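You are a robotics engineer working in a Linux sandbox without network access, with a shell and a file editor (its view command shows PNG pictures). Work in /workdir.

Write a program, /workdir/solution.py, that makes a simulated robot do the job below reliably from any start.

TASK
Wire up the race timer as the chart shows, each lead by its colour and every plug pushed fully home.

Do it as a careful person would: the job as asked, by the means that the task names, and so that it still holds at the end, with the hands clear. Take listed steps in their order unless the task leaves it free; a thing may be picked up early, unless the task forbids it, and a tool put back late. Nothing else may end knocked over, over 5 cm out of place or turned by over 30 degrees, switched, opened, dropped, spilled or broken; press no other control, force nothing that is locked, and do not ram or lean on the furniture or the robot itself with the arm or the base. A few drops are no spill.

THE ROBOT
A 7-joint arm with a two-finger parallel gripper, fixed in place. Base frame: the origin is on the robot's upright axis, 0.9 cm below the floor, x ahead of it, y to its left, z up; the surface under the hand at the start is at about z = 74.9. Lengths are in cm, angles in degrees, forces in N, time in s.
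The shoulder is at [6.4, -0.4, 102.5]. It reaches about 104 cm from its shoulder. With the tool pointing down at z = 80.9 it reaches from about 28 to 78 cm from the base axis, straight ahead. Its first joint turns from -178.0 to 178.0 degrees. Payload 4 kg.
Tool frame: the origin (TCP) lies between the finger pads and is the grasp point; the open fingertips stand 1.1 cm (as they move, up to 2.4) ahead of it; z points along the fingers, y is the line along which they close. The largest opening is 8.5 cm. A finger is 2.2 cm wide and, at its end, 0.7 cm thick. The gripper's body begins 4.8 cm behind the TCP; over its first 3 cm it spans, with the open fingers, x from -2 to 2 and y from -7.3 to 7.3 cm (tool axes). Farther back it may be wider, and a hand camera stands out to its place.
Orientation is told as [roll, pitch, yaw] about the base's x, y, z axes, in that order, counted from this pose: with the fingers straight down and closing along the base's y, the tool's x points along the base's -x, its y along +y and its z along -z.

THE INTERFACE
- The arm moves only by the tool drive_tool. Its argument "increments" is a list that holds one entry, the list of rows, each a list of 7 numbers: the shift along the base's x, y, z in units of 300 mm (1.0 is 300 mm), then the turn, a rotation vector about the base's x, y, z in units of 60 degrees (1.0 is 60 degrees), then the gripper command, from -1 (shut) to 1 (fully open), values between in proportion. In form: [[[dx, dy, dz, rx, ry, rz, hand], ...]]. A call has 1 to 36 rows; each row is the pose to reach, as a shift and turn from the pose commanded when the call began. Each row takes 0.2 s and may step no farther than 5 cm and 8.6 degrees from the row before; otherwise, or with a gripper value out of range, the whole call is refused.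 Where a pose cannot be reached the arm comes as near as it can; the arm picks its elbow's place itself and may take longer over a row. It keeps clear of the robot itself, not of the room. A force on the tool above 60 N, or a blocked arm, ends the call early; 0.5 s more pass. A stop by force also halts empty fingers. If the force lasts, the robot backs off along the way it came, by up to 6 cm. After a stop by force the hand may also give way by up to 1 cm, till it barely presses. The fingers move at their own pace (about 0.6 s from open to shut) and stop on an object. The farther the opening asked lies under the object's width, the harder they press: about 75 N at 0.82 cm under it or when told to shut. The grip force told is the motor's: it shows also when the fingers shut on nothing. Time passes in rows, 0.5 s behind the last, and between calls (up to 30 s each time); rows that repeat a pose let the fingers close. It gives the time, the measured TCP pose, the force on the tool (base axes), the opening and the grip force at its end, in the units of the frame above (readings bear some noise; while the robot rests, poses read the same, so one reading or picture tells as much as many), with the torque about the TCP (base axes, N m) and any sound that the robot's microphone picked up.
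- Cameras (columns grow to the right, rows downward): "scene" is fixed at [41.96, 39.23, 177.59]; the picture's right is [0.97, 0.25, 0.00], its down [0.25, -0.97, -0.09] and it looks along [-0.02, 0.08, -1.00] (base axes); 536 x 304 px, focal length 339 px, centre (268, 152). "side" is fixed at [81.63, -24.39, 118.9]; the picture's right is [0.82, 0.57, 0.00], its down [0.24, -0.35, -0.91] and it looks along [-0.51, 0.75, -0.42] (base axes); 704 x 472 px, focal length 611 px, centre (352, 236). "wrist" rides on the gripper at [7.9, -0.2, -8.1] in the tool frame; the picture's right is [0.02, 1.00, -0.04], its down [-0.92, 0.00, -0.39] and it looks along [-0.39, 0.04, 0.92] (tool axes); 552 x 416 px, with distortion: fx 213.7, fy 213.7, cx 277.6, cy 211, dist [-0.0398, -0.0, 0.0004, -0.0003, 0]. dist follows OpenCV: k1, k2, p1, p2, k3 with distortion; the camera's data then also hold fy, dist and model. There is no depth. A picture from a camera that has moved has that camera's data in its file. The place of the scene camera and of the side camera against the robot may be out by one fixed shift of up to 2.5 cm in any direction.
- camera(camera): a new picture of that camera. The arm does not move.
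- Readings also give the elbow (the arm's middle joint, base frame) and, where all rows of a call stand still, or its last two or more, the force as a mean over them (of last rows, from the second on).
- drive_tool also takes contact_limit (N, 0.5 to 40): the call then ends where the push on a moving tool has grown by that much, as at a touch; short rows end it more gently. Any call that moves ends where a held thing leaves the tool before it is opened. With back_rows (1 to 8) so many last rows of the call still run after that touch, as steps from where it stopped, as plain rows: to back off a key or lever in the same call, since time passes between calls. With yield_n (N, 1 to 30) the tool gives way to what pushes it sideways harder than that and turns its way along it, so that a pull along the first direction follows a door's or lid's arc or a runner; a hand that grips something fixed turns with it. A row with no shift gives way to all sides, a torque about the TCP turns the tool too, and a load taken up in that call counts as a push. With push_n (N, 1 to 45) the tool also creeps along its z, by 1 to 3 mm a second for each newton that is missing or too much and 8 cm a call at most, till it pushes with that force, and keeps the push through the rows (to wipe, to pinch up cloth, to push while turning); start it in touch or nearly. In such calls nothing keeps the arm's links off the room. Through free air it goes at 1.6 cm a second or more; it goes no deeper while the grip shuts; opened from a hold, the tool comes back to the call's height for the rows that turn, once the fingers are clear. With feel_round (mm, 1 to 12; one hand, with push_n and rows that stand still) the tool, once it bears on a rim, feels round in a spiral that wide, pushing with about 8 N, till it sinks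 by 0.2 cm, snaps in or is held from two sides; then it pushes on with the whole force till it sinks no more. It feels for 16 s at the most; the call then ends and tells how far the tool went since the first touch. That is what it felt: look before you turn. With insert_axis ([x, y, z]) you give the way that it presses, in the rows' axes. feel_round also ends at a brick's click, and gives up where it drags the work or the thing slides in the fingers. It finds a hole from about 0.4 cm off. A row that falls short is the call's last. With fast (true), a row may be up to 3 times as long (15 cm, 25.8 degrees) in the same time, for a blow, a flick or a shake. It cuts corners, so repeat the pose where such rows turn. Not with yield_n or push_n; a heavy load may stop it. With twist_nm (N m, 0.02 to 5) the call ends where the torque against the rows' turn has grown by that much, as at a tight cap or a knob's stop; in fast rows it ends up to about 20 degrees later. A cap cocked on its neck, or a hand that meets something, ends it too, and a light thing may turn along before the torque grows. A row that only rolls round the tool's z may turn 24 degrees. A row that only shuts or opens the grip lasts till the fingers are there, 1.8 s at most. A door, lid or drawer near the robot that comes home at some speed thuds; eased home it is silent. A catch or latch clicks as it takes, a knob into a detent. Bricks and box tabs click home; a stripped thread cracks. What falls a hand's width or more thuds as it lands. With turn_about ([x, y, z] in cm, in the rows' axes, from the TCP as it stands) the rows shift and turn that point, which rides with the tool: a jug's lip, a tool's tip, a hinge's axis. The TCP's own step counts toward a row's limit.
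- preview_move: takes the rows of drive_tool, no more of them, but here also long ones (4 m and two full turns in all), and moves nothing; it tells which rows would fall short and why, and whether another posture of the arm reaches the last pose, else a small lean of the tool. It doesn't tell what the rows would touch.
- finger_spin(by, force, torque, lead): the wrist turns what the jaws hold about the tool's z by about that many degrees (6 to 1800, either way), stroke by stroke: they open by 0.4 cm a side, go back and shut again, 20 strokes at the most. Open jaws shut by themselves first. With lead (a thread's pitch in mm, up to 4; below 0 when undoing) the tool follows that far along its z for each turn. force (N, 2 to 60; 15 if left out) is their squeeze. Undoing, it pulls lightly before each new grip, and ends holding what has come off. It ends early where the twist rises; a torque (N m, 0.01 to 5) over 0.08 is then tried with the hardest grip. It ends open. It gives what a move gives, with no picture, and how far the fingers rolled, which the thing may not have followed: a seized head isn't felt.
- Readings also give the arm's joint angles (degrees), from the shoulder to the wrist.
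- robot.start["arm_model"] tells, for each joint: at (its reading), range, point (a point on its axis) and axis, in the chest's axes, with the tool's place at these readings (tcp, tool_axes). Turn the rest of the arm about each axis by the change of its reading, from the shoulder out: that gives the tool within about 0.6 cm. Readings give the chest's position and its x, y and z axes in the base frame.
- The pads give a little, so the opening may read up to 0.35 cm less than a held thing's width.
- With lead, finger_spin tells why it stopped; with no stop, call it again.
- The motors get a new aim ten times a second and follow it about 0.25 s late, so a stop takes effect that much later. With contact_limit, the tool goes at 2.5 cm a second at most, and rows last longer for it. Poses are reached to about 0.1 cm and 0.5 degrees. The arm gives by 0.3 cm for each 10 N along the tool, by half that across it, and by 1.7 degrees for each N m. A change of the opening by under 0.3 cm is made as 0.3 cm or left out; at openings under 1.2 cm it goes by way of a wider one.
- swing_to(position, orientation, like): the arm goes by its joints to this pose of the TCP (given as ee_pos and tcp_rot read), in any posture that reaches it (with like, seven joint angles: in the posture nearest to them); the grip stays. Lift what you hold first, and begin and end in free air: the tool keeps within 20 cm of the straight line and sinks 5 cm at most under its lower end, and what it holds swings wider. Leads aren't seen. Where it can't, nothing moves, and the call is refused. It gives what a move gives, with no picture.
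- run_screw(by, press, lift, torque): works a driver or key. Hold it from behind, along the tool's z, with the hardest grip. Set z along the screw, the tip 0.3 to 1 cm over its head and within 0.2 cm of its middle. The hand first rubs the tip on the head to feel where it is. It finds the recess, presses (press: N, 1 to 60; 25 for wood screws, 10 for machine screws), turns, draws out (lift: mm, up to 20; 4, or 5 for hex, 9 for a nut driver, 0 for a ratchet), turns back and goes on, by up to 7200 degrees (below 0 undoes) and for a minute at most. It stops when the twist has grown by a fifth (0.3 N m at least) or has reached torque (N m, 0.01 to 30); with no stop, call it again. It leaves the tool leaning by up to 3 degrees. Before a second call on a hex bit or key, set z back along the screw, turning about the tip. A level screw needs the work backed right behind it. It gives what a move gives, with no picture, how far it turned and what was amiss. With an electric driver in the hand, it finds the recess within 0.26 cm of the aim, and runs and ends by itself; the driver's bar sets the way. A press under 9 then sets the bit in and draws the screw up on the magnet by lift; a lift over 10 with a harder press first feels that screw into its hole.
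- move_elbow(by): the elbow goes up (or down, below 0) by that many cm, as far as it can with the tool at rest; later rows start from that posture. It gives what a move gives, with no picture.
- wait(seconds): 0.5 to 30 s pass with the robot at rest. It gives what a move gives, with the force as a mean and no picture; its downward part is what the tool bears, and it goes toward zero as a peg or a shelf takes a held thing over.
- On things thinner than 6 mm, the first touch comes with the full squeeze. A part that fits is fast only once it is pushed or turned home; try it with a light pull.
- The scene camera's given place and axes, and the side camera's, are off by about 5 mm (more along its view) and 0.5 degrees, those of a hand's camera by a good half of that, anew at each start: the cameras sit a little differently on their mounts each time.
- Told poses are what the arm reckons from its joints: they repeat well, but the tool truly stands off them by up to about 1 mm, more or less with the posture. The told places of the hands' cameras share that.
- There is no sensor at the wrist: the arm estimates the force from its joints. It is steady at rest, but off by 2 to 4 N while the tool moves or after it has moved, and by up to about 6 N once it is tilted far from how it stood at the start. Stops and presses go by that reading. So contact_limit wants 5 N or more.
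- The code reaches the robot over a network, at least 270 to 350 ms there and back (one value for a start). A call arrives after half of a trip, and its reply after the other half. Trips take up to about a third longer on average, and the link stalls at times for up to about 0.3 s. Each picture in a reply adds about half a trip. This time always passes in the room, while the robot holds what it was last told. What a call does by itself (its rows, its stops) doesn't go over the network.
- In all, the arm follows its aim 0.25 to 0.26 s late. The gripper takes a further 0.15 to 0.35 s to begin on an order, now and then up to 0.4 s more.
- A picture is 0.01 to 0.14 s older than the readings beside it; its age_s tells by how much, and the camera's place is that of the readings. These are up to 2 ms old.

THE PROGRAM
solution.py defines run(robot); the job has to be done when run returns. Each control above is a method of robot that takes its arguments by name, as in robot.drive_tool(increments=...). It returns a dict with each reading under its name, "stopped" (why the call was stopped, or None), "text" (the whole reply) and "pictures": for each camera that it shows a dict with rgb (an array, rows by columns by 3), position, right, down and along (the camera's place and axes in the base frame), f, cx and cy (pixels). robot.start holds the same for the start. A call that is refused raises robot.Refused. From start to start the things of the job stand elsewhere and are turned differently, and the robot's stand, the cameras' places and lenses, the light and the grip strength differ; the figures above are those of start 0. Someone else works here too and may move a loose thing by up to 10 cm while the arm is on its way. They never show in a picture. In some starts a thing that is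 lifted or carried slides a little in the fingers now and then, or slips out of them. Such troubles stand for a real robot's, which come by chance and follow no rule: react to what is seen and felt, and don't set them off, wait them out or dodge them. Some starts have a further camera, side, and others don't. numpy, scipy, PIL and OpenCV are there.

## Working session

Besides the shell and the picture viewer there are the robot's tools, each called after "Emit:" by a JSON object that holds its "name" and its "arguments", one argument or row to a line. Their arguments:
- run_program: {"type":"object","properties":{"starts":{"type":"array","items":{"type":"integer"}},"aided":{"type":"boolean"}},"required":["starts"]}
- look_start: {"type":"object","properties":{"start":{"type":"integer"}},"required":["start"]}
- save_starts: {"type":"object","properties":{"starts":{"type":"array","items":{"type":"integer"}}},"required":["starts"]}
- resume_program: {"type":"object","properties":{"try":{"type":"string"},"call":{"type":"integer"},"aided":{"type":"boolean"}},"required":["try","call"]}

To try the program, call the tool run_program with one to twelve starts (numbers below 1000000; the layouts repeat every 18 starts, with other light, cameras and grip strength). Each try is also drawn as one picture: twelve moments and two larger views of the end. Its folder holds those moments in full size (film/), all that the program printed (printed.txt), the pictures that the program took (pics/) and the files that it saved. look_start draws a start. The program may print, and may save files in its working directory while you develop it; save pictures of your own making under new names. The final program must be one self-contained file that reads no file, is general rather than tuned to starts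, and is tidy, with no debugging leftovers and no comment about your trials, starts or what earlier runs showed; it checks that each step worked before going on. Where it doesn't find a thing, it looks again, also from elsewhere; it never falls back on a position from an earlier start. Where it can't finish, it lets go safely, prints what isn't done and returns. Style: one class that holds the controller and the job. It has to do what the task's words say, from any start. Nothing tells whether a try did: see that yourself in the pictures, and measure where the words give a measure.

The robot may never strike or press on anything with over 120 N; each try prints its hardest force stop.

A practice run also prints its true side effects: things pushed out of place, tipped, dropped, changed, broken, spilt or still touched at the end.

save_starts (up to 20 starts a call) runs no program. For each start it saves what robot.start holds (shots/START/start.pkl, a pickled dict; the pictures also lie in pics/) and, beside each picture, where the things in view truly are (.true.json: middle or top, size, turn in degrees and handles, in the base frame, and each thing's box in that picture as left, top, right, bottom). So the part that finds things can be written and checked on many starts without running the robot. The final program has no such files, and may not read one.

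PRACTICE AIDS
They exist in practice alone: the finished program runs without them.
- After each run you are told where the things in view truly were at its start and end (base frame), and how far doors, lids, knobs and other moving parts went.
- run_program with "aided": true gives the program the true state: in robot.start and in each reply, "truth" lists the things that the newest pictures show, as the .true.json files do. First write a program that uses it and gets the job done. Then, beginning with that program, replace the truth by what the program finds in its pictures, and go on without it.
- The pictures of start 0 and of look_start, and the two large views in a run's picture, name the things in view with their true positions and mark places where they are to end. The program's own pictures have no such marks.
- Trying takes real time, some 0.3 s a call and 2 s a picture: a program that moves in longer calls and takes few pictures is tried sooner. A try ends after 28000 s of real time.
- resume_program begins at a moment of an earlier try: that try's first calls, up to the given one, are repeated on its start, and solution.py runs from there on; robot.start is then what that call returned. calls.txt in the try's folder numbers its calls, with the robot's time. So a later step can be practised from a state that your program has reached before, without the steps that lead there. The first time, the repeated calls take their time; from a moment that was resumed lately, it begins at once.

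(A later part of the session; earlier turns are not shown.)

Emit:
{"name": "run_program", "arguments": {
  "starts": [3018,3019,3020,3021,3022,3023,41007,152233,377120,608451,734902,880016]
}}

```text
start 3018: the program ran to its end; ended at 4956 s after 1760 calls; force stops 1, the hardest at 73 N; side effects: none; picture: runs/039_start3018/film.png
truly, at the start (base frame, cm): yellow timer lead middle [33.5, 52.9, 75.3]; yellow plug middle [27.5, 59.8, 75.7], turned -102.0 degrees; yellow plug middle [28.5, 45.4, 75.7], turned -73.0 degrees; green timer lead middle [30.2, 62.2, 75.2]; green plug middle [14.3, 63.3, 75.7], turned -25.0 degrees; green plug middle [39.8, 44.7, 75.7], turned -8.0 degrees; red timer lead middle [61.7, 22.5, 75.2]; red plug middle [62.5, 8.4, 75.7], turned -83.0 degrees; red plug middle [45.7, 25.7, 75.7], turned -41.0 degrees; blue timer lead middle [53.1, 20.5, 75.3]; blue plug middle [53.9, 12.6, 75.7], turned -36.0 degrees; blue plug middle [45.5, 17.9, 75.7], turned -31.0 degrees
truly, at the end (base frame, cm): yellow timer lead middle [20.1, 42.9, 86.5]; yellow plug middle [17.3, 46.4, 80.5], turned 28.0 degrees; yellow plug middle [22.8, 38.1, 80.5], turned 23.0 degrees; green timer lead middle [14.5, 41.4, 87.8]; green plug middle [11.8, 54.8, 79.6], turned 88.0 degrees; green plug middle [25.7, 33.6, 79.5], turned 68.0 degrees; red timer lead middle [40.6, 4.6, 87.5]; red plug middle [50.7, -4.6, 79.5], turned -57.0 degrees; red plug middle [36.8, 16.6, 79.5], turned -117.0 degrees; blue timer lead middle [48.0, 8.3, 80.6]; blue plug middle [45.3, 3.8, 80.4], turned -49.0 degrees; blue plug middle [50.2, 6.7, 76.2], turned 43.0 degrees
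Not done: the blue lead is not home in socket D.

start 3019: the program ran to its end; ended at 1032 s after 458 calls; force stops 0; side effects: none; picture: runs/039_start3019/film.png
truly, at the start (base frame, cm): yellow timer lead middle [59.8, 29.1, 74.5]; yellow plug middle [53.1, 30.8, 74.9], turned -48.0 degrees; yellow plug middle [55.8, 23.7, 74.9], turned -93.0 degrees; green timer lead middle [73.0, 16.0, 74.5]; green plug middle [74.0, 27.6, 74.9], turned -85.0 degrees; green plug middle [59.2, 4.3, 74.9], turned -65.0 degrees; red timer lead middle [56.2, -25.6, 74.4]; red plug middle [45.0, -32.7, 74.9], turned -137.0 degrees; red plug middle [50.3, -8.8, 74.9], turned -112.0 degrees; blue timer lead middle [54.4, -22.0, 74.5]; blue plug middle [50.7, -28.6, 74.9], turned -80.0 degrees; blue plug middle [46.4, -16.3, 74.9], turned -105.0 degrees; wiring chart middle [79.0, -7.5, 88.0], turned -94.0 degrees
truly, at the end (base frame, cm): yellow timer lead middle [45.7, 24.1, 85.1]; yellow plug middle [45.5, 29.8, 79.6], turned -87.0 degrees; yellow plug middle [43.5, 19.8, 79.6], turned 160.0 degrees; green timer lead middle [45.3, 25.2, 84.4]; green plug middle [47.4, 39.6, 78.7], turned -122.0 degrees; green plug middle [42.4, 14.6, 78.7], turned -121.0 degrees; red timer lead middle [34.3, -17.0, 88.6]; red plug middle [33.4, -30.0, 78.7], turned -92.0 degrees; red plug middle [38.4, -5.0, 78.7], turned -152.0 degrees; blue timer lead middle [37.3, -15.4, 85.4]; blue plug middle [35.4, -20.2, 79.4], turned 179.0 degrees; blue plug middle [37.4, -10.2, 79.4], turned -92.0 degrees

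start 3020: the program ran to its end; ended at 1104 s after 456 calls; force stops 0; side effects: none; picture: runs/039_start3020/film.png
truly, at the start (base frame, cm): yellow timer lead middle [54.3, 25.4, 74.5]; yellow plug middle [45.8, 29.1, 75.0], turned -80.0 degrees; yellow plug middle [52.2, 17.0, 75.0], turned -55.0 degrees; green timer lead middle [66.7, 22.0, 74.9]; green plug middle [59.6, 36.2, 75.0], turned -66.0 degrees; green plug middle [57.5, 10.0, 75.0], turned -94.0 degrees; red timer lead middle [58.1, -3.4, 74.5]; red plug middle [49.4, -18.1, 75.0], turned -87.0 degrees; red plug middle [47.7, 10.9, 75.0], turned -87.0 degrees; blue timer lead middle [59.3, -8.9, 74.8]; blue plug middle [54.1, -11.7, 75.0], turned -120.0 degrees; blue plug middle [52.2, -4.0, 75.0], turned -92.0 degrees; wiring chart middle [78.6, 19.5, 88.2], turned -83.0 degrees
truly, at the end (base frame, cm): yellow timer lead middle [37.1, 33.6, 86.1]; yellow plug middle [36.2, 38.2, 79.9], turned -116.0 degrees; yellow plug middle [36.7, 28.7, 79.9], turned -72.0 degrees; green timer lead middle [38.1, 33.7, 85.7]; green plug middle [35.6, 48.2, 78.9], turned -57.0 degrees; green plug middle [37.0, 23.3, 78.9], turned 43.0 degrees; red timer lead middle [40.0, -10.7, 83.7]; red plug middle [39.5, -22.7, 78.9], turned -78.0 degrees; red plug middle [38.2, 2.3, 78.9], turned -142.0 degrees; blue timer lead middle [39.7, -7.8, 85.8]; blue plug middle [39.0, -12.7, 79.7], turned -166.0 degrees; blue plug middle [38.4, -3.2, 79.7], turned 28.0 degrees

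start 3021: the program ran to its end; ended at 1020 s after 441 calls; force stops 0; side effects: none; picture: runs/039_start3021/film.png
truly, at the start (base frame, cm): yellow timer lead middle [50.9, 43.3, 74.8]; yellow plug middle [42.1, 40.1, 75.1], turned -50.0 degrees; yellow plug middle [51.6, 37.4, 75.1], turned -50.0 degrees; green timer lead middle [52.8, 50.6, 74.6]; green plug middle [40.0, 55.1, 75.1], turned -33.0 degrees; green plug middle [59.5, 31.7, 75.1], turned -5.0 degrees; red timer lead middle [56.1, 13.4, 74.6]; red plug middle [66.0, -5.5, 75.1], turned 8.0 degrees; red plug middle [43.3, 18.4, 75.1], turned -16.0 degrees; blue timer lead middle [59.3, -6.6, 74.7]; blue plug middle [52.7, -10.6, 75.1], turned -108.0 degrees; blue plug middle [54.1, -0.6, 75.1], turned -92.0 degrees
truly, at the end (base frame, cm): yellow timer lead middle [32.7, 38.4, 85.8]; yellow plug middle [32.5, 43.5, 79.8], turned 5.0 degrees; yellow plug middle [34.2, 33.5, 79.9], turned 29.0 degrees; green timer lead middle [34.8, 41.1, 84.5]; green plug middle [30.7, 53.4, 78.9], turned -44.0 degrees; green plug middle [35.1, 28.4, 78.9], turned 45.0 degrees; red timer lead middle [42.3, -4.0, 83.2]; red plug middle [43.0, -16.5, 78.9], turned -65.0 degrees; red plug middle [38.6, 8.5, 78.9], turned -130.0 degrees; blue timer lead middle [41.4, -1.4, 85.4]; blue plug middle [41.3, -6.7, 79.6], turned -159.0 degrees; blue plug middle [39.5, 3.3, 79.7], turned 45.0 degrees

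start 3022: the program ran to its end; ended at 1095 s after 472 calls; force stops 0; side effects: none; picture: runs/039_start3022/film.png
truly, at the start (base frame, cm): yellow timer lead middle [29.4, 71.7, 73.9]; yellow plug middle [21.5, 66.4, 74.3], turned -27.0 degrees; yellow plug middle [35.9, 66.3, 74.3], turned 6.0 degrees; green timer lead middle [33.2, 71.0, 74.2]; green plug middle [17.4, 68.5, 74.3], turned -22.0 degrees; green plug middle [41.3, 57.6, 74.5], turned -15.0 degrees; red timer lead middle [66.1, 30.1, 74.1]; red plug middle [66.9, 12.5, 74.3], turned -52.0 degrees; red plug middle [50.0, 38.3, 74.3], turned -81.0 degrees; blue timer lead middle [64.3, 31.0, 74.2]; blue plug middle [59.9, 22.9, 74.3], turned -43.0 degrees; blue plug middle [58.3, 32.0, 74.3], turned -55.0 degrees
truly, at the end (base frame, cm): yellow timer lead middle [20.7, 53.7, 84.7]; yellow plug middle [16.7, 56.9, 79.0], turned 0.0 degrees; yellow plug middle [23.3, 48.7, 79.0], turned -46.0 degrees; green timer lead middle [21.5, 55.8, 84.4]; green plug middle [10.5, 64.6, 78.0], turned -31.0 degrees; green plug middle [26.5, 44.7, 78.0], turned -66.0 degrees; red timer lead middle [47.1, 20.6, 87.8]; red plug middle [55.0, 9.3, 78.0], turned -46.0 degrees; red plug middle [38.9, 29.3, 78.0], turned -101.0 degrees; blue timer lead middle [46.3, 21.5, 84.9]; blue plug middle [48.7, 17.1, 78.8], turned -106.0 degrees; blue plug middle [42.2, 25.2, 78.8], turned -132.0 degrees

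start 3023: the program ran to its end; ended at 1154 s after 488 calls; force stops 0; side effects: none; picture: runs/039_start3023/film.png
truly, at the start (base frame, cm): yellow timer lead middle [15.1, 63.7, 74.1]; yellow plug middle [7.1, 62.7, 74.5], turned -36.0 degrees; yellow plug middle [15.0, 56.4, 74.5], turned -57.0 degrees; green timer lead middle [22.9, 78.4, 74.1]; green plug middle [5.4, 81.2, 74.5], turned -46.0 degrees; green plug middle [25.5, 63.8, 74.5], turned -38.0 degrees; red timer lead middle [48.1, 50.5, 74.0]; red plug middle [59.5, 35.8, 74.5], turned 10.0 degrees; red plug middle [29.8, 53.3, 74.5], turned -42.0 degrees; blue timer lead middle [48.9, 41.4, 74.1]; blue plug middle [47.1, 36.4, 74.5], turned -73.0 degrees; blue plug middle [40.2, 39.3, 74.5], turned -52.0 degrees
truly, at the end (base frame, cm): yellow timer lead middle [5.3, 55.4, 85.4]; yellow plug middle [1.4, 58.4, 79.4], turned 11.0 degrees; yellow plug middle [9.3, 52.2, 79.4], turned 32.0 degrees; green timer lead middle [5.6, 57.9, 87.7]; green plug middle [-6.5, 64.6, 78.4], turned -8.0 degrees; green plug middle [13.4, 49.0, 78.4], turned 12.0 degrees; red timer lead middle [40.2, 26.5, 86.4]; red plug middle [49.4, 20.7, 78.4], turned -33.0 degrees; red plug middle [29.5, 36.3, 78.4], turned -78.0 degrees; blue timer lead middle [38.1, 30.6, 85.3]; blue plug middle [41.5, 26.9, 79.1], turned -94.0 degrees; blue plug middle [33.7, 33.0, 79.2], turned 61.0 degrees

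start 41007: the program ran to its end; ended at 1035 s after 469 calls; force stops 0; side effects: none; picture: runs/039_start41007/film.png
truly, at the start (base frame, cm): yellow timer lead middle [33.3, 62.1, 75.1]; yellow plug middle [23.8, 63.9, 75.5], turned -84.0 degrees; yellow plug middle [32.7, 54.7, 75.5], turned -55.0 degrees; green timer lead middle [32.9, 67.0, 75.0]; green plug middle [16.9, 68.8, 75.5], turned -29.0 degrees; green plug middle [35.8, 51.2, 75.5], turned -54.0 degrees; red timer lead middle [64.1, 36.1, 75.0]; red plug middle [72.1, 19.2, 75.5], turned -29.0 degrees; red plug middle [46.8, 38.9, 75.5], turned -37.0 degrees; blue timer lead middle [60.9, 31.7, 75.1]; blue plug middle [60.9, 23.4, 75.5], turned -46.0 degrees; blue plug middle [52.4, 31.6, 75.5], turned -44.0 degrees
truly, at the end (base frame, cm): yellow timer lead middle [16.4, 51.0, 86.5]; yellow plug middle [12.8, 53.7, 80.4], turned 19.0 degrees; yellow plug middle [20.8, 47.9, 80.4], turned 43.0 degrees; green timer lead middle [15.5, 53.4, 89.6]; green plug middle [4.8, 59.7, 79.4], turned 4.0 degrees; green plug middle [25.1, 44.7, 79.4], turned 13.0 degrees; red timer lead middle [50.3, 23.6, 89.2]; red plug middle [61.9, 17.4, 79.4], turned -51.0 degrees; red plug middle [41.6, 32.5, 79.4], turned -87.0 degrees; blue timer lead middle [49.7, 26.5, 86.5]; blue plug middle [53.8, 23.4, 80.1], turned 35.0 degrees; blue plug middle [45.9, 29.2, 80.1], turned 18.0 degrees

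start 152233: the program ran to its end; ended at 1275 s after 567 calls; force stops 0; side effects: none; picture: runs/039_start152233/film.png
truly, at the start (base frame, cm): yellow timer lead middle [56.4, 52.6, 73.7]; yellow plug middle [49.6, 51.2, 74.1], turned -22.0 degrees; yellow plug middle [57.8, 43.8, 74.1], turned -25.0 degrees; green timer lead middle [60.2, 54.7, 73.6]; green plug middle [44.1, 59.6, 74.1], turned -67.0 degrees; green plug middle [60.6, 39.3, 74.1], turned -47.0 degrees; red timer lead middle [78.6, 18.5, 73.6]; red plug middle [83.7, 3.4, 74.1], turned -65.0 degrees; red plug middle [64.0, 20.8, 74.1], turned -10.0 degrees; blue timer lead middle [76.4, 15.1, 73.7]; blue plug middle [70.0, 9.8, 74.1], turned -74.0 degrees; blue plug middle [70.4, 17.0, 74.1], turned -70.0 degrees
truly, at the end (base frame, cm): yellow timer lead middle [39.6, 44.4, 84.5]; yellow plug middle [36.1, 48.3, 78.7], turned -7.0 degrees; yellow plug middle [42.0, 39.4, 78.7], turned -42.0 degrees; green timer lead middle [38.7, 46.2, 86.7]; green plug middle [30.6, 56.6, 77.7], turned -48.0 degrees; green plug middle [44.9, 35.2, 77.7], turned -16.0 degrees; red timer lead middle [66.7, 11.3, 83.8]; red plug middle [70.0, -2.5, 77.7], turned -44.0 degrees; red plug middle [55.7, 19.0, 77.7], turned -42.0 degrees; blue timer lead middle [62.0, 11.0, 84.4]; blue plug middle [64.4, 5.9, 78.5], turned -61.0 degrees; blue plug middle [58.6, 14.7, 78.5], turned 43.0 degrees

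start 377120: the program ran to its end; ended at 1051 s after 463 calls; force stops 0; side effects: none; picture: runs/039_start377120/film.png
truly, at the start (base frame, cm): yellow timer lead middle [39.9, 65.6, 74.6]; yellow plug middle [33.5, 65.5, 75.0], turned -22.0 degrees; yellow plug middle [37.9, 59.8, 75.0], turned -90.0 degrees; green timer lead middle [43.0, 61.5, 74.6]; green plug middle [32.3, 78.5, 75.0], turned -115.0 degrees; green plug middle [37.1, 49.2, 75.0], turned -111.0 degrees; red timer lead middle [68.3, 27.9, 74.6]; red plug middle [69.1, 11.0, 75.0], turned -68.0 degrees; red plug middle [53.2, 34.8, 75.0], turned -49.0 degrees; blue timer lead middle [58.9, 27.3, 74.6]; blue plug middle [56.7, 21.1, 75.0], turned -86.0 degrees; blue plug middle [50.7, 28.7, 75.0], turned -53.0 degrees; wiring chart middle [68.9, 48.0, 88.0], turned -53.0 degrees
truly, at the end (base frame, cm): yellow timer lead middle [25.3, 52.8, 85.6]; yellow plug middle [21.9, 57.1, 79.7], turned -99.0 degrees; yellow plug middle [27.3, 48.1, 79.7], turned -99.0 degrees; green timer lead middle [25.7, 56.4, 87.4]; green plug middle [16.7, 65.6, 78.7], turned -51.0 degrees; green plug middle [30.0, 43.7, 78.7], turned -79.0 degrees; red timer lead middle [43.8, 14.6, 86.8]; red plug middle [53.6, 5.0, 78.7], turned -49.0 degrees; red plug middle [40.3, 26.9, 78.7], turned -99.0 degrees; blue timer lead middle [46.7, 19.1, 84.8]; blue plug middle [48.4, 13.5, 79.5], turned -113.0 degrees; blue plug middle [43.0, 22.5, 79.5], turned 80.0 degrees

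start 608451: the program ran to its end; ended at 1022 s after 424 calls; force stops 0; side effects: none; picture: runs/039_start608451/film.png
truly, at the start (base frame, cm): yellow timer lead middle [50.9, 43.3, 74.8]; yellow plug middle [42.2, 40.0, 75.1], turned -49.0 degrees; yellow plug middle [51.4, 37.7, 75.1], turned -53.0 degrees; green timer lead middle [52.9, 50.5, 74.6]; green plug middle [40.4, 54.7, 75.1], turned -30.0 degrees; green plug middle [59.3, 31.6, 75.1], turned -5.0 degrees; red timer lead middle [56.0, 13.4, 74.6]; red plug middle [66.0, -5.5, 75.1], turned 10.0 degrees; red plug middle [44.1, 18.0, 75.1], turned -8.0 degrees; blue timer lead middle [59.4, -6.5, 74.7]; blue plug middle [52.7, -10.5, 75.1], turned -107.0 degrees; blue plug middle [54.1, -0.5, 75.1], turned -93.0 degrees
truly, at the end (base frame, cm): yellow timer lead middle [32.7, 38.3, 85.8]; yellow plug middle [32.5, 43.5, 79.8], turned 4.0 degrees; yellow plug middle [34.3, 33.5, 79.9], turned 33.0 degrees; green timer lead middle [36.5, 41.9, 86.5]; green plug middle [30.7, 53.4, 78.9], turned -45.0 degrees; green plug middle [35.1, 28.4, 78.9], turned -90.0 degrees; red timer lead middle [42.5, -4.0, 83.2]; red plug middle [43.0, -16.5, 78.9], turned -65.0 degrees; red plug middle [38.6, 8.5, 78.9], turned -130.0 degrees; blue timer lead middle [41.4, -1.4, 85.5]; blue plug middle [41.3, -6.7, 79.6], turned -159.0 degrees; blue plug middle [39.5, 3.3, 79.6], turned 44.0 degrees

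start 734902: the program ran to its end; ended at 1524 s after 631 calls; force stops 0; side effects: none; picture: runs/039_start734902/film.png
truly, at the start (base frame, cm): yellow timer lead middle [29.4, 71.7, 73.9]; yellow plug middle [21.5, 66.4, 74.3], turned -27.0 degrees; yellow plug middle [36.0, 66.3, 74.3], turned 6.0 degrees; green timer lead middle [33.2, 71.0, 74.2]; green plug middle [17.4, 68.5, 74.3], turned -22.0 degrees; green plug middle [41.0, 57.5, 74.5], turned -16.0 degrees; red timer lead middle [66.2, 30.1, 74.0]; red plug middle [66.9, 12.5, 74.3], turned -52.0 degrees; red plug middle [50.4, 38.0, 74.3], turned -79.0 degrees; blue timer lead middle [64.5, 31.1, 74.2]; blue plug middle [60.1, 22.9, 74.3], turned -43.0 degrees; blue plug middle [58.3, 32.0, 74.3], turned -56.0 degrees
truly, at the end (base frame, cm): yellow timer lead middle [19.4, 51.9, 84.6]; yellow plug middle [16.7, 56.8, 79.0], turned 129.0 degrees; yellow plug middle [23.2, 48.7, 79.0], turned -71.0 degrees; green timer lead middle [21.6, 55.8, 84.4]; green plug middle [10.5, 64.7, 78.0], turned -31.0 degrees; green plug middle [26.5, 44.7, 78.0], turned -67.0 degrees; red timer lead middle [47.0, 20.6, 87.8]; red plug middle [55.0, 9.3, 78.0], turned -46.0 degrees; red plug middle [38.9, 29.3, 78.0], turned -101.0 degrees; blue timer lead middle [46.4, 21.5, 84.9]; blue plug middle [48.7, 17.1, 78.8], turned -106.0 degrees; blue plug middle [42.2, 25.2, 78.8], turned -131.0 degrees

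start 880016: the program ran to its end; ended at 1364 s after 571 calls; force stops 0; side effects: none; picture: runs/039_start880016/film.png
truly, at the start (base frame, cm): yellow timer lead middle [54.3, 25.4, 74.5]; yellow plug middle [45.8, 29.0, 75.0], turned -80.0 degrees; yellow plug middle [52.2, 17.0, 75.0], turned -56.0 degrees; green timer lead middle [66.7, 22.0, 74.8]; green plug middle [59.3, 36.3, 75.0], turned -68.0 degrees; green plug middle [57.5, 10.0, 75.0], turned -94.0 degrees; red timer lead middle [58.1, -3.4, 74.5]; red plug middle [49.4, -18.1, 75.0], turned -87.0 degrees; red plug middle [47.7, 10.9, 75.0], turned -87.0 degrees; blue timer lead middle [59.2, -8.9, 74.8]; blue plug middle [53.8, -12.5, 75.0], turned -110.0 degrees; blue plug middle [52.3, -4.0, 75.0], turned -91.0 degrees
truly, at the end (base frame, cm): yellow timer lead middle [35.9, 33.4, 86.0]; yellow plug middle [36.2, 38.2, 79.9], turned -12.0 degrees; yellow plug middle [36.7, 28.7, 79.9], turned 11.0 degrees; green timer lead middle [37.2, 33.3, 85.8]; green plug middle [35.6, 48.2, 78.9], turned -52.0 degrees; green plug middle [37.0, 23.2, 78.9], turned 18.0 degrees; red timer lead middle [39.8, -10.7, 83.7]; red plug middle [39.5, -22.7, 78.9], turned -77.0 degrees; red plug middle [38.1, 2.3, 78.9], turned -141.0 degrees; blue timer lead middle [39.7, -7.7, 85.8]; blue plug middle [39.0, -12.7, 79.7], turned -164.0 degrees; blue plug middle [38.4, -3.2, 79.7], turned 27.0 degrees
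```

View /workdir/runs/039_start3018/film.png

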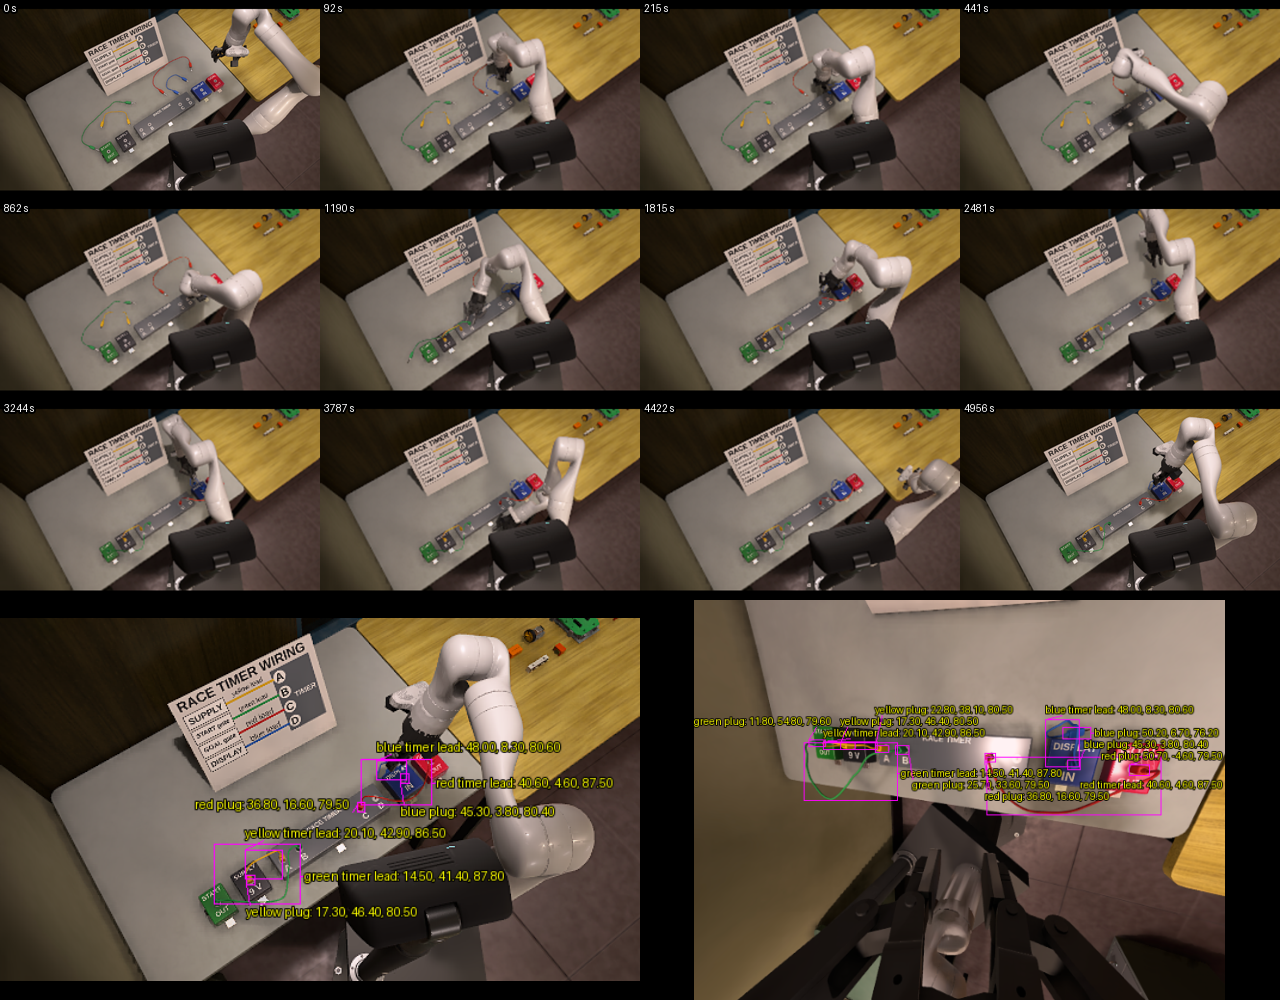

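```bash
cd /workdir; wc -l src/*; cat src/g_job.py
```

```text
  129 src/a_head.py
  288 src/b_arm.py
  112 src/c_cam.py
  186 src/d_row.py
  260 src/e_leads.py
  285 src/f_plan.py
  351 src/g_job.py
    3 src/z_tail.py
 1614 total
    # ------------------------------------------------------------------ finding a plug

    def open_sockets(self, colour):
        return [name for name in self.wiring[colour] if name not in self.seated]

    def look_round(self, middle, distance, sights):
        """Pictures of a place, one for each of these rows of SEARCH_VIEWS."""
        views = []
        for aside, beyond, turned, tilt in sights:
            views += self.look_at(middle + self.row.way * aside + self.row.away * beyond, distance, spread=0.3,
                                  wish=self.leaning(self.row.heading + turned / 2, tilt) @ self.turn(0, turned / 2))
        return views

    def locate(self, colour):
        """Looks for the lead's loose plugs, from more and more places until they are all found."""
        wanted, anchor = len(self.open_sockets(colour)), self.anchor_of(colour)
        middle = np.mean([self.sockets[name] for name in self.wiring[colour]], 0) + self.row.away * 13
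        if anchor is not None and self.span_of(colour) < 15:
            middle = anchor + self.row.away * 8
        middle[2] = self.bench + 1.0
        views = self.look_round(middle, 27, SEARCH_VIEWS[:3])
        if len(views) == 3 and self.dragging(views):
            self.shake_off(middle)
            views = self.look_round(middle, 27, SEARCH_VIEWS[:3])
        plugs = self.find_plugs(views, colour, middle, 34)[:wanted]
        for sight in SEARCH_VIEWS[3:]:
            if len(plugs) == wanted or (plugs and len(views) >= 5):
                break
            views += self.look_round(middle, 27, [sight])
            plugs = self.find_plugs(views, colour, middle, 34)[:wanted]
        self.trace_leads(views, middle, 30)
        return plugs, views

    def inspect(self, plug, views):
        """Measures a plug anew from close by, which adds to the views; gives None if it isn't there."""
        earlier = len(views) - 2
        for _ in range(1 if plug.flat else 2):
            views += self.look_at(plug.position, 18, views[earlier:], spread=0.5, colour=plug.colour)
        plug = self.plug_at(views, plug.colour, plug.position)
        self.trace_leads(views, plug.position, 14)
        return plug if plug.flaw < 0.33 else None

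    def still_there(self, plug):
        """Tells from a new picture whether the plug lies as it was measured."""
        cutouts = [self.cutout(self.photo(), plug.colour, plug.position, 0.1)]
        shifts = np.array(list(product(np.arange(-1.2, 1.3, 0.2), repeat=2))) @ cutouts[0].axes.T[:2]
        costs = (self.mismatch(cutouts, plug.colour, plug.position + shifts, plug.axes, reach=0.7) ** 2).sum(-1)
        here = costs[np.linalg.norm(shifts, axis=-1) < 0.3].min()
        return here < min(costs.min() + 0.25, 1.5)

    # ------------------------------------------------------------------ handling a plug

    def holding(self, grip):
        """Whether the jaws have the plug, by its faces or its edges; a cord is too thin to be told from nothing."""
        return grip.plug.cord > 0 or 1.0 < self.reading["grip_width"] < 2.15

    def close_on(self, grip):
        """From the posture before a grip, brings the jaws round the plug and shuts them; tells whether they hold it."""
        if grip.opening != self.opening:
            self.drive(opening=grip.opening)
        self.drive(grip.position + grip.axes[:, 2] * 0.25 * (grip.plug.cord > 0), grip.axes, step=0.4, contact_limit=9)
        short = (grip.position - self.aim_position) @ grip.axes[:, 2]
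        if short < 0.35:
            self.drive(opening=0.0)
            grip.hold = grip.hold + [0.0, 0.0, max(short, 0.0)]
            grip.firm_push = np.clip(0.55 * self.reading["gripper_force"], 10.0, FIRM_PUSH)
            if self.holding(grip):
                return True
        self.let_go()
        return False

    def let_go(self, widest=OPEN):
        """Opens the jaws as far as there is room and draws them back, stepping aside if a cord catches on a finger."""
        least = max(self.opening, NARROW, min(self.reading["grip_width"], 2.0) + 0.6)
        self.drive(opening=max([least] + [opening for opening in np.arange(widest, least, -0.7)
                                          if self.hand_gaps(self.aim_position, self.aim_axes, opening, [])[0] > 0.1]))
        for _ in range(4):
            if self.drive(self.aim_position - self.aim_axes[:, 2] * RETREAT, step=0.5, contact_limit=8):
                break
            self.drive(self.aim_position + self.aim_axes @ [2.5, 0.0, 1.0], step=0.5, contact_limit=12)
        if self.opening != OPEN:
            self.drive(opening=OPEN)

    def shake_off(self, place):
        """Frees the hand of a lead that hangs on it, by opening it and turning it to and fro above a place."""
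        for turned, height in ((0, 15), (60, 15), (-60, 15), (0, 24)):
            axes = self.leaning(self.azimuth(place - self.shoulder) + turned, 0)
            self.travel(self.inverse(place + UP * height, axes, 0.0, 1))
            self.drive(opening=WIDE)
        self.drive(opening=OPEN)

    def carry(self, move):
        """Lifts the plug and takes it along its route; where that fails, it is put back."""
        self.drive(self.aim_position + UP * LIFT, step=1.0)
        for passed, joints in enumerate(move.route[1:], 1):
            if not (self.holding(move.grip) and self.swing(joints) and self.holding(move.grip)):
                self.lay_down(move.grip, move.route[:passed][::-1])
                return False
        return True

    def lay_down(self, grip, route=()):
        """Takes the plug along a route, if it is still in the hand, lowers it and lets go."""
        if all(self.holding(grip) and self.swing(joints) for joints in route) and self.holding(grip):
            self.drive(self.aim_position - UP * LIFT, step=0.4, contact_limit=8)
        self.let_go(WIDE)

    def follow_slide(self, grip):
        """Looks at the held plug and brings the grip up to date if the plug has moved between the jaws."""
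        hold, slant, flaw = self.fit_held(self.photo(), grip)
        hold[1] = 0.0
        turned = abs(slant - grip.slant) > 11 and grip.slant > 55 and self.reading["grip_width"] < 1.7
        if flaw < 0.35 and (turned or np.linalg.norm(hold - grip.hold) > 0.15):
            grip.hold, grip.slant = hold, slant if turned else grip.slant

    def finger_room(self):
        """How far the fingers are above the housings."""
        return self.finger_height(*self.measured_pose()) - self.row.origin[2]

    def press(self, grip, axes, idle, limit):
        """Pushes down step by step, up to a force or until the plug has snapped in and bears.

        The tool gives way sideways but is steered to keep these axes; a plug that jams is wiggled about its pin.
        """
        lever, wiggle, stuck = UP * 2.3 - axes @ grip.hold, np.eye(3), 0
        for _ in range(24):
            (position, bent), force, snapped = self.measured_pose(), self.force() - idle, self.snapped
            needed = grip.firm_push if snapped else limit
            deeper = np.clip(0.035 * (needed + 3 - force[2]), 0.0 if stuck else 0.12, 0.5)
            pivot = self.aim_position - wiggle @ lever + force * [0.02, 0.02, 0.0] * (force[2] > 6.0) - UP * deeper
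            spin = UP * 4 * (-1) ** stuck + axes[:, 1] * 3 * (-1) ** (stuck // 2)
            wiggle = Rotation.from_rotvec(spin * (stuck > 0), degrees=True).as_matrix()
            self.drive(pivot + wiggle @ lever, wiggle @ axes @ bent.T @ self.aim_axes)
            push, sunk = self.force()[2] - idle[2], position[2] - self.measured_pose()[0][2]
            stuck = stuck + 1 if push > grip.firm_push and sunk < 0.3 and not self.snapped else 0
            if stuck > 6 or (snapped == self.snapped and needed < min(push, FULL_PUSH)):
                break
            if self.finger_room() < 0.15 or not self.holding(grip):
                break

    def ease_off(self):
        """Takes the push off without pulling."""
        position, axes = self.measured_pose()
        self.drive(position - UP * 0.1, axes)

    def feel_for_hole(self, grip, axes):
        """Rubs the pin round till it sinks, relaxes the arm and turns the tool back to these axes about the tip."""
        tip = grip.hold - axes.T @ UP * (BODY_HALF[2] + self.pin_length(grip.colour))
        self.drive(rest=5, push_n=12, feel_round=7, insert_axis=[0, 0, -1])
        self.swing(self.joints(), self.measured_pose())
        self.drive(self.aim_position + (self.aim_axes - axes) @ tip - UP * 0.3, axes)

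    def way_left(self, grip, name):
        """How far the held plug has yet to go down, unless it has slid between the jaws."""
        position, axes = self.measured_pose()
        return 0.0 if self.snapped else (position + axes @ grip.hold - self.seat_of(name))[2]

    def pin_is_in(self, grip, name):
        pin = self.pin_length(grip.colour)
        return self.way_left(grip, name) < max(pin - 0.6, 0.6 * pin)

    def push_by_shoulder(self, place, axes, idle):
        """Pushes on the top of a plug that stands no higher than this place, with the jaws round its sleeve."""
        corner = np.array([-FINGER_HALF_WIDTH, 0.0, FINGER_TIP - 0.3])
        collar = Record(plug=Record(cord=SLEEVE_LENGTH), hold=corner - axes.T @ UP * BODY_HALF[2], firm_push=FIRM_PUSH)
        self.drive(opening=NARROW)
        self.drive(place - axes @ collar.hold, axes, step=0.4, contact_limit=12)
        self.drive(opening=1.8 * SLEEVE_RADII[0])
        self.press(collar, axes, idle, FULL_PUSH)
        self.ease_off()

    def push_home(self, grip, name, axes, idle):
        """Pushes the held plug home, by its shoulder if the grip won't do it; tells whether its pin is in."""
        rise = max(self.way_left(grip, name), 0.0)
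        self.press(grip, axes, idle, FULL_PUSH)
        bears = self.snapped and self.finger_room() > 0.2
        self.ease_off()
        if not self.pin_is_in(grip, name):
            return False
        if not (bears and self.snapped):
            self.push_by_shoulder(self.seat_of(name) + UP * (rise + 0.7), axes, idle)
        if self.snapped or self.felt_home[name]:
            self.felt_home[name] += 1
        return True

    def insert(self, grip, name, home, axes):
        """Lowers the plug, feels for the hole if need be and pushes it home; tells whether its pin is in."""
        above = home + UP * self.pin_length(grip.colour)
        self.drive(above + UP * 1.2, axes, step=1.0)
        self.aim_position, self.aim_axes = self.measured_pose()
        if not (self.drive(above + UP * 0.6, axes) and self.holding(grip)):
            return False
        idle, self.snapped, self.felt_home[name] = self.force(), False, 0
        self.press(grip, axes, idle, min(LIGHT_PUSH, grip.firm_push))
        if self.holding(grip) and not self.pin_is_in(grip, name):
            self.ease_off()
            self.feel_for_hole(grip, axes)
        if self.holding(grip) and (self.pin_is_in(grip, name) or self.way_left(grip, name) < 0.9):
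            return self.push_home(grip, name, axes, idle)
        self.ease_off()
        return False

    def plug_in(self, move):
        """Puts the held plug into its socket and pushes it home; one that doesn't take is laid back."""
        grip, name = move.grip, move.socket
        waiting, heading = (self.aim_position, self.aim_axes), self.azimuth(self.aim_axes[:, 2])
        for ahead in (0.0, -0.5, 0.5):
            self.follow_slide(grip)
            axes = self.leaning(heading, grip.slant)
            home = self.seat_of(name) - axes @ grip.hold + self.level(heading) * ahead
            joints = self.inverse_near(home, axes, self.joints())
            if not (self.joint_room(joints) > 0 and self.posture_gaps(joints, HOLDING, [])[0] > -0.3):
                break
            if self.insert(grip, name, home, axes):
                self.seated[name] = grip.colour
                self.seated_axes[name] = axes @ self.turn(1, -grip.slant)
                if self.felt_home[name]:
                    self.tried.clear()
                else:
                    self.doubtful.add(name)
                self.let_go()
                return
            if not self.holding(grip):
                break
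            self.drive(np.array([*self.aim_position[:2], waiting[0][2] + 0.5]), step=0.5)
            self.aim_position, self.aim_axes = self.measured_pose()
            self.drive(*waiting, step=1.0)
        self.lay_down(grip, move.route[-2::-1])

    def confirm(self, name):
        """Makes sure of a plug that may have come loose: it is pressed home again, or its socket counts as open."""
        colour, seat = self.seated[name], self.seat_of(name)
        views = self.look_round(seat, 22, SEARCH_VIEWS[:3])
        self.trace_leads(views, seat, 20)
        gone = self.vacant(name, views)
        del self.seated[name]
        if gone:
            return
        plug = Record(colour=colour, position=seat + UP * 0.3, axes=self.seated_axes[name], cord=0.0)
        grips = self.best_grips(plug, SLANT_COSTS, 3)
        grip = next((grip for grip in grips if self.travel(grip.before) and self.close_on(grip)), None)
        if grip:
            self.snapped = False
            self.push_home(grip, name, grip.axes, self.force())
        self.seated[name] = colour
        if grip:
            self.let_go()

    def next_move(self, colour):
        """Looks at the lead and plans what to do with it next; what has been tried in vain counts as costlier."""
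        names = self.open_sockets(colour)
        plugs, views = self.locate(colour)
        pairs = min((list(zip(plugs, order)) for order in permutations(names)),
                    key=lambda pairs: sum(((plug.position - self.sockets[name]) ** 2).sum() for plug, name in pairs))
        moves, measured = [], []

        def consider(move, kind, extra):
            if move:
                move.kind = kind
                move.cost += extra + max(move.grip.cost - 12, 0) + 9 * self.tried[colour, kind]
                moves.append(move)

        def none_under(cost):
            return all(move.cost >= cost for move in moves)

        for plug, name in sorted(pairs, key=lambda pair: names.index(pair[1])):
            plug = self.inspect(plug, views) if none_under(23) else None
            if plug:
                measured.append(plug)
                consider(self.plan_seating(plug, name), name, 8 * names.index(name))
        for plug in measured:
            if none_under(28):
                consider(self.plan_laying(plug), "laying", 22)
            if none_under(36):
                consider(self.plan_cord_pull(colour, plug), "pull", 22)
        if not measured:
            self.tried[colour, "search"] += 1
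            if self.tried[colour, "search"] > 1:
                consider(self.plan_cord_pull(colour, next(iter(plugs), None)), "pull", 0)
        return min(moves, key=lambda move: move.cost, default=None)

    def serve(self, colour):
        """One attempt to get the lead's next plug in, or at least to where it can be taken better."""
        move = self.next_move(colour)
        if not move:
            return
        self.tried[colour, move.kind] += 1
        grip = move.grip
        if not (self.travel(grip.before) and (grip.plug.cord or self.still_there(grip.plug)) and self.close_on(grip)):
            return
        if self.carry(move):
            if move.socket:
                self.plug_in(move)
            else:
                self.lay_down(grip)
        if self.anchor_of(colour) is not None:
            self.lead_points[colour] = self.arch_of(colour)

    # ------------------------------------------------------------------ the job

    def settle_doubts(self):
        for name in sorted(self.doubtful):
            self.doubtful.discard(name)
            if name in self.seated:
                self.confirm(name)

    def check_sockets(self):
        """Looks along the row, from above and from low down, for plugs that are out or stand higher than the rest."""
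        rises = {}
        for along in (30, 13, -13, -30):
            middle = self.row.origin + self.row.way * along
            above, beside = self.look_round(middle, 26, SEARCH_VIEWS[:3]), []
            self.trace_leads(above, middle, 20)
            for _ in range(3):
                beside += self.look_at(middle + UP, 18, beside, slants=(55, 65))
            for name in (name for name in self.seated if abs(SOCKETS[name] - along) < 8):
                if self.vacant(name, above) or not self.felt_home[name]:
                    self.doubtful.add(name)
                elif beside:
                    rises[name] = self.rise_of(name, beside)
        self.doubtful |= {name for name, rise in rises.items()
                          if rise > np.median(list(rises.values())) + 0.13 * self.felt_home[name]}

    def wire_up(self):
        """One round over the leads that are still loose; the short ones go first, as the long ones arch over them."""
        self.settle_doubts()
        for colour in sorted(self.wiring, key=self.span_of):
            for _ in range(10):
                if self.open_sockets(colour):
                    self.serve(colour)
                    self.settle_doubts()
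        self.check_sockets()

    def run(self):
        self.drive(opening=OPEN)
        if not (self.survey() or self.survey()):
            print("Not done: the timer's sockets or the chart were not found, so nothing is wired.")
            return
        for _ in range(4):
            try:
                self.wire_up()
            except (self.robot.Refused, ValueError) as error:
                print(f"A step had to be given up: {error}")
                self.let_go()
                continue
            if len(self.seated) == len(SOCKETS) and not self.doubtful:
                break
        self.look_at(self.row.origin, 45, spread=0.2, wish=self.leaning(self.row.heading, 12))
        for colour, names in self.wiring.items():
            for name in names:
                if name not in self.seated or name in self.doubtful:
                    print(f"Not done: the {colour} lead is not home in socket {name}.")
```

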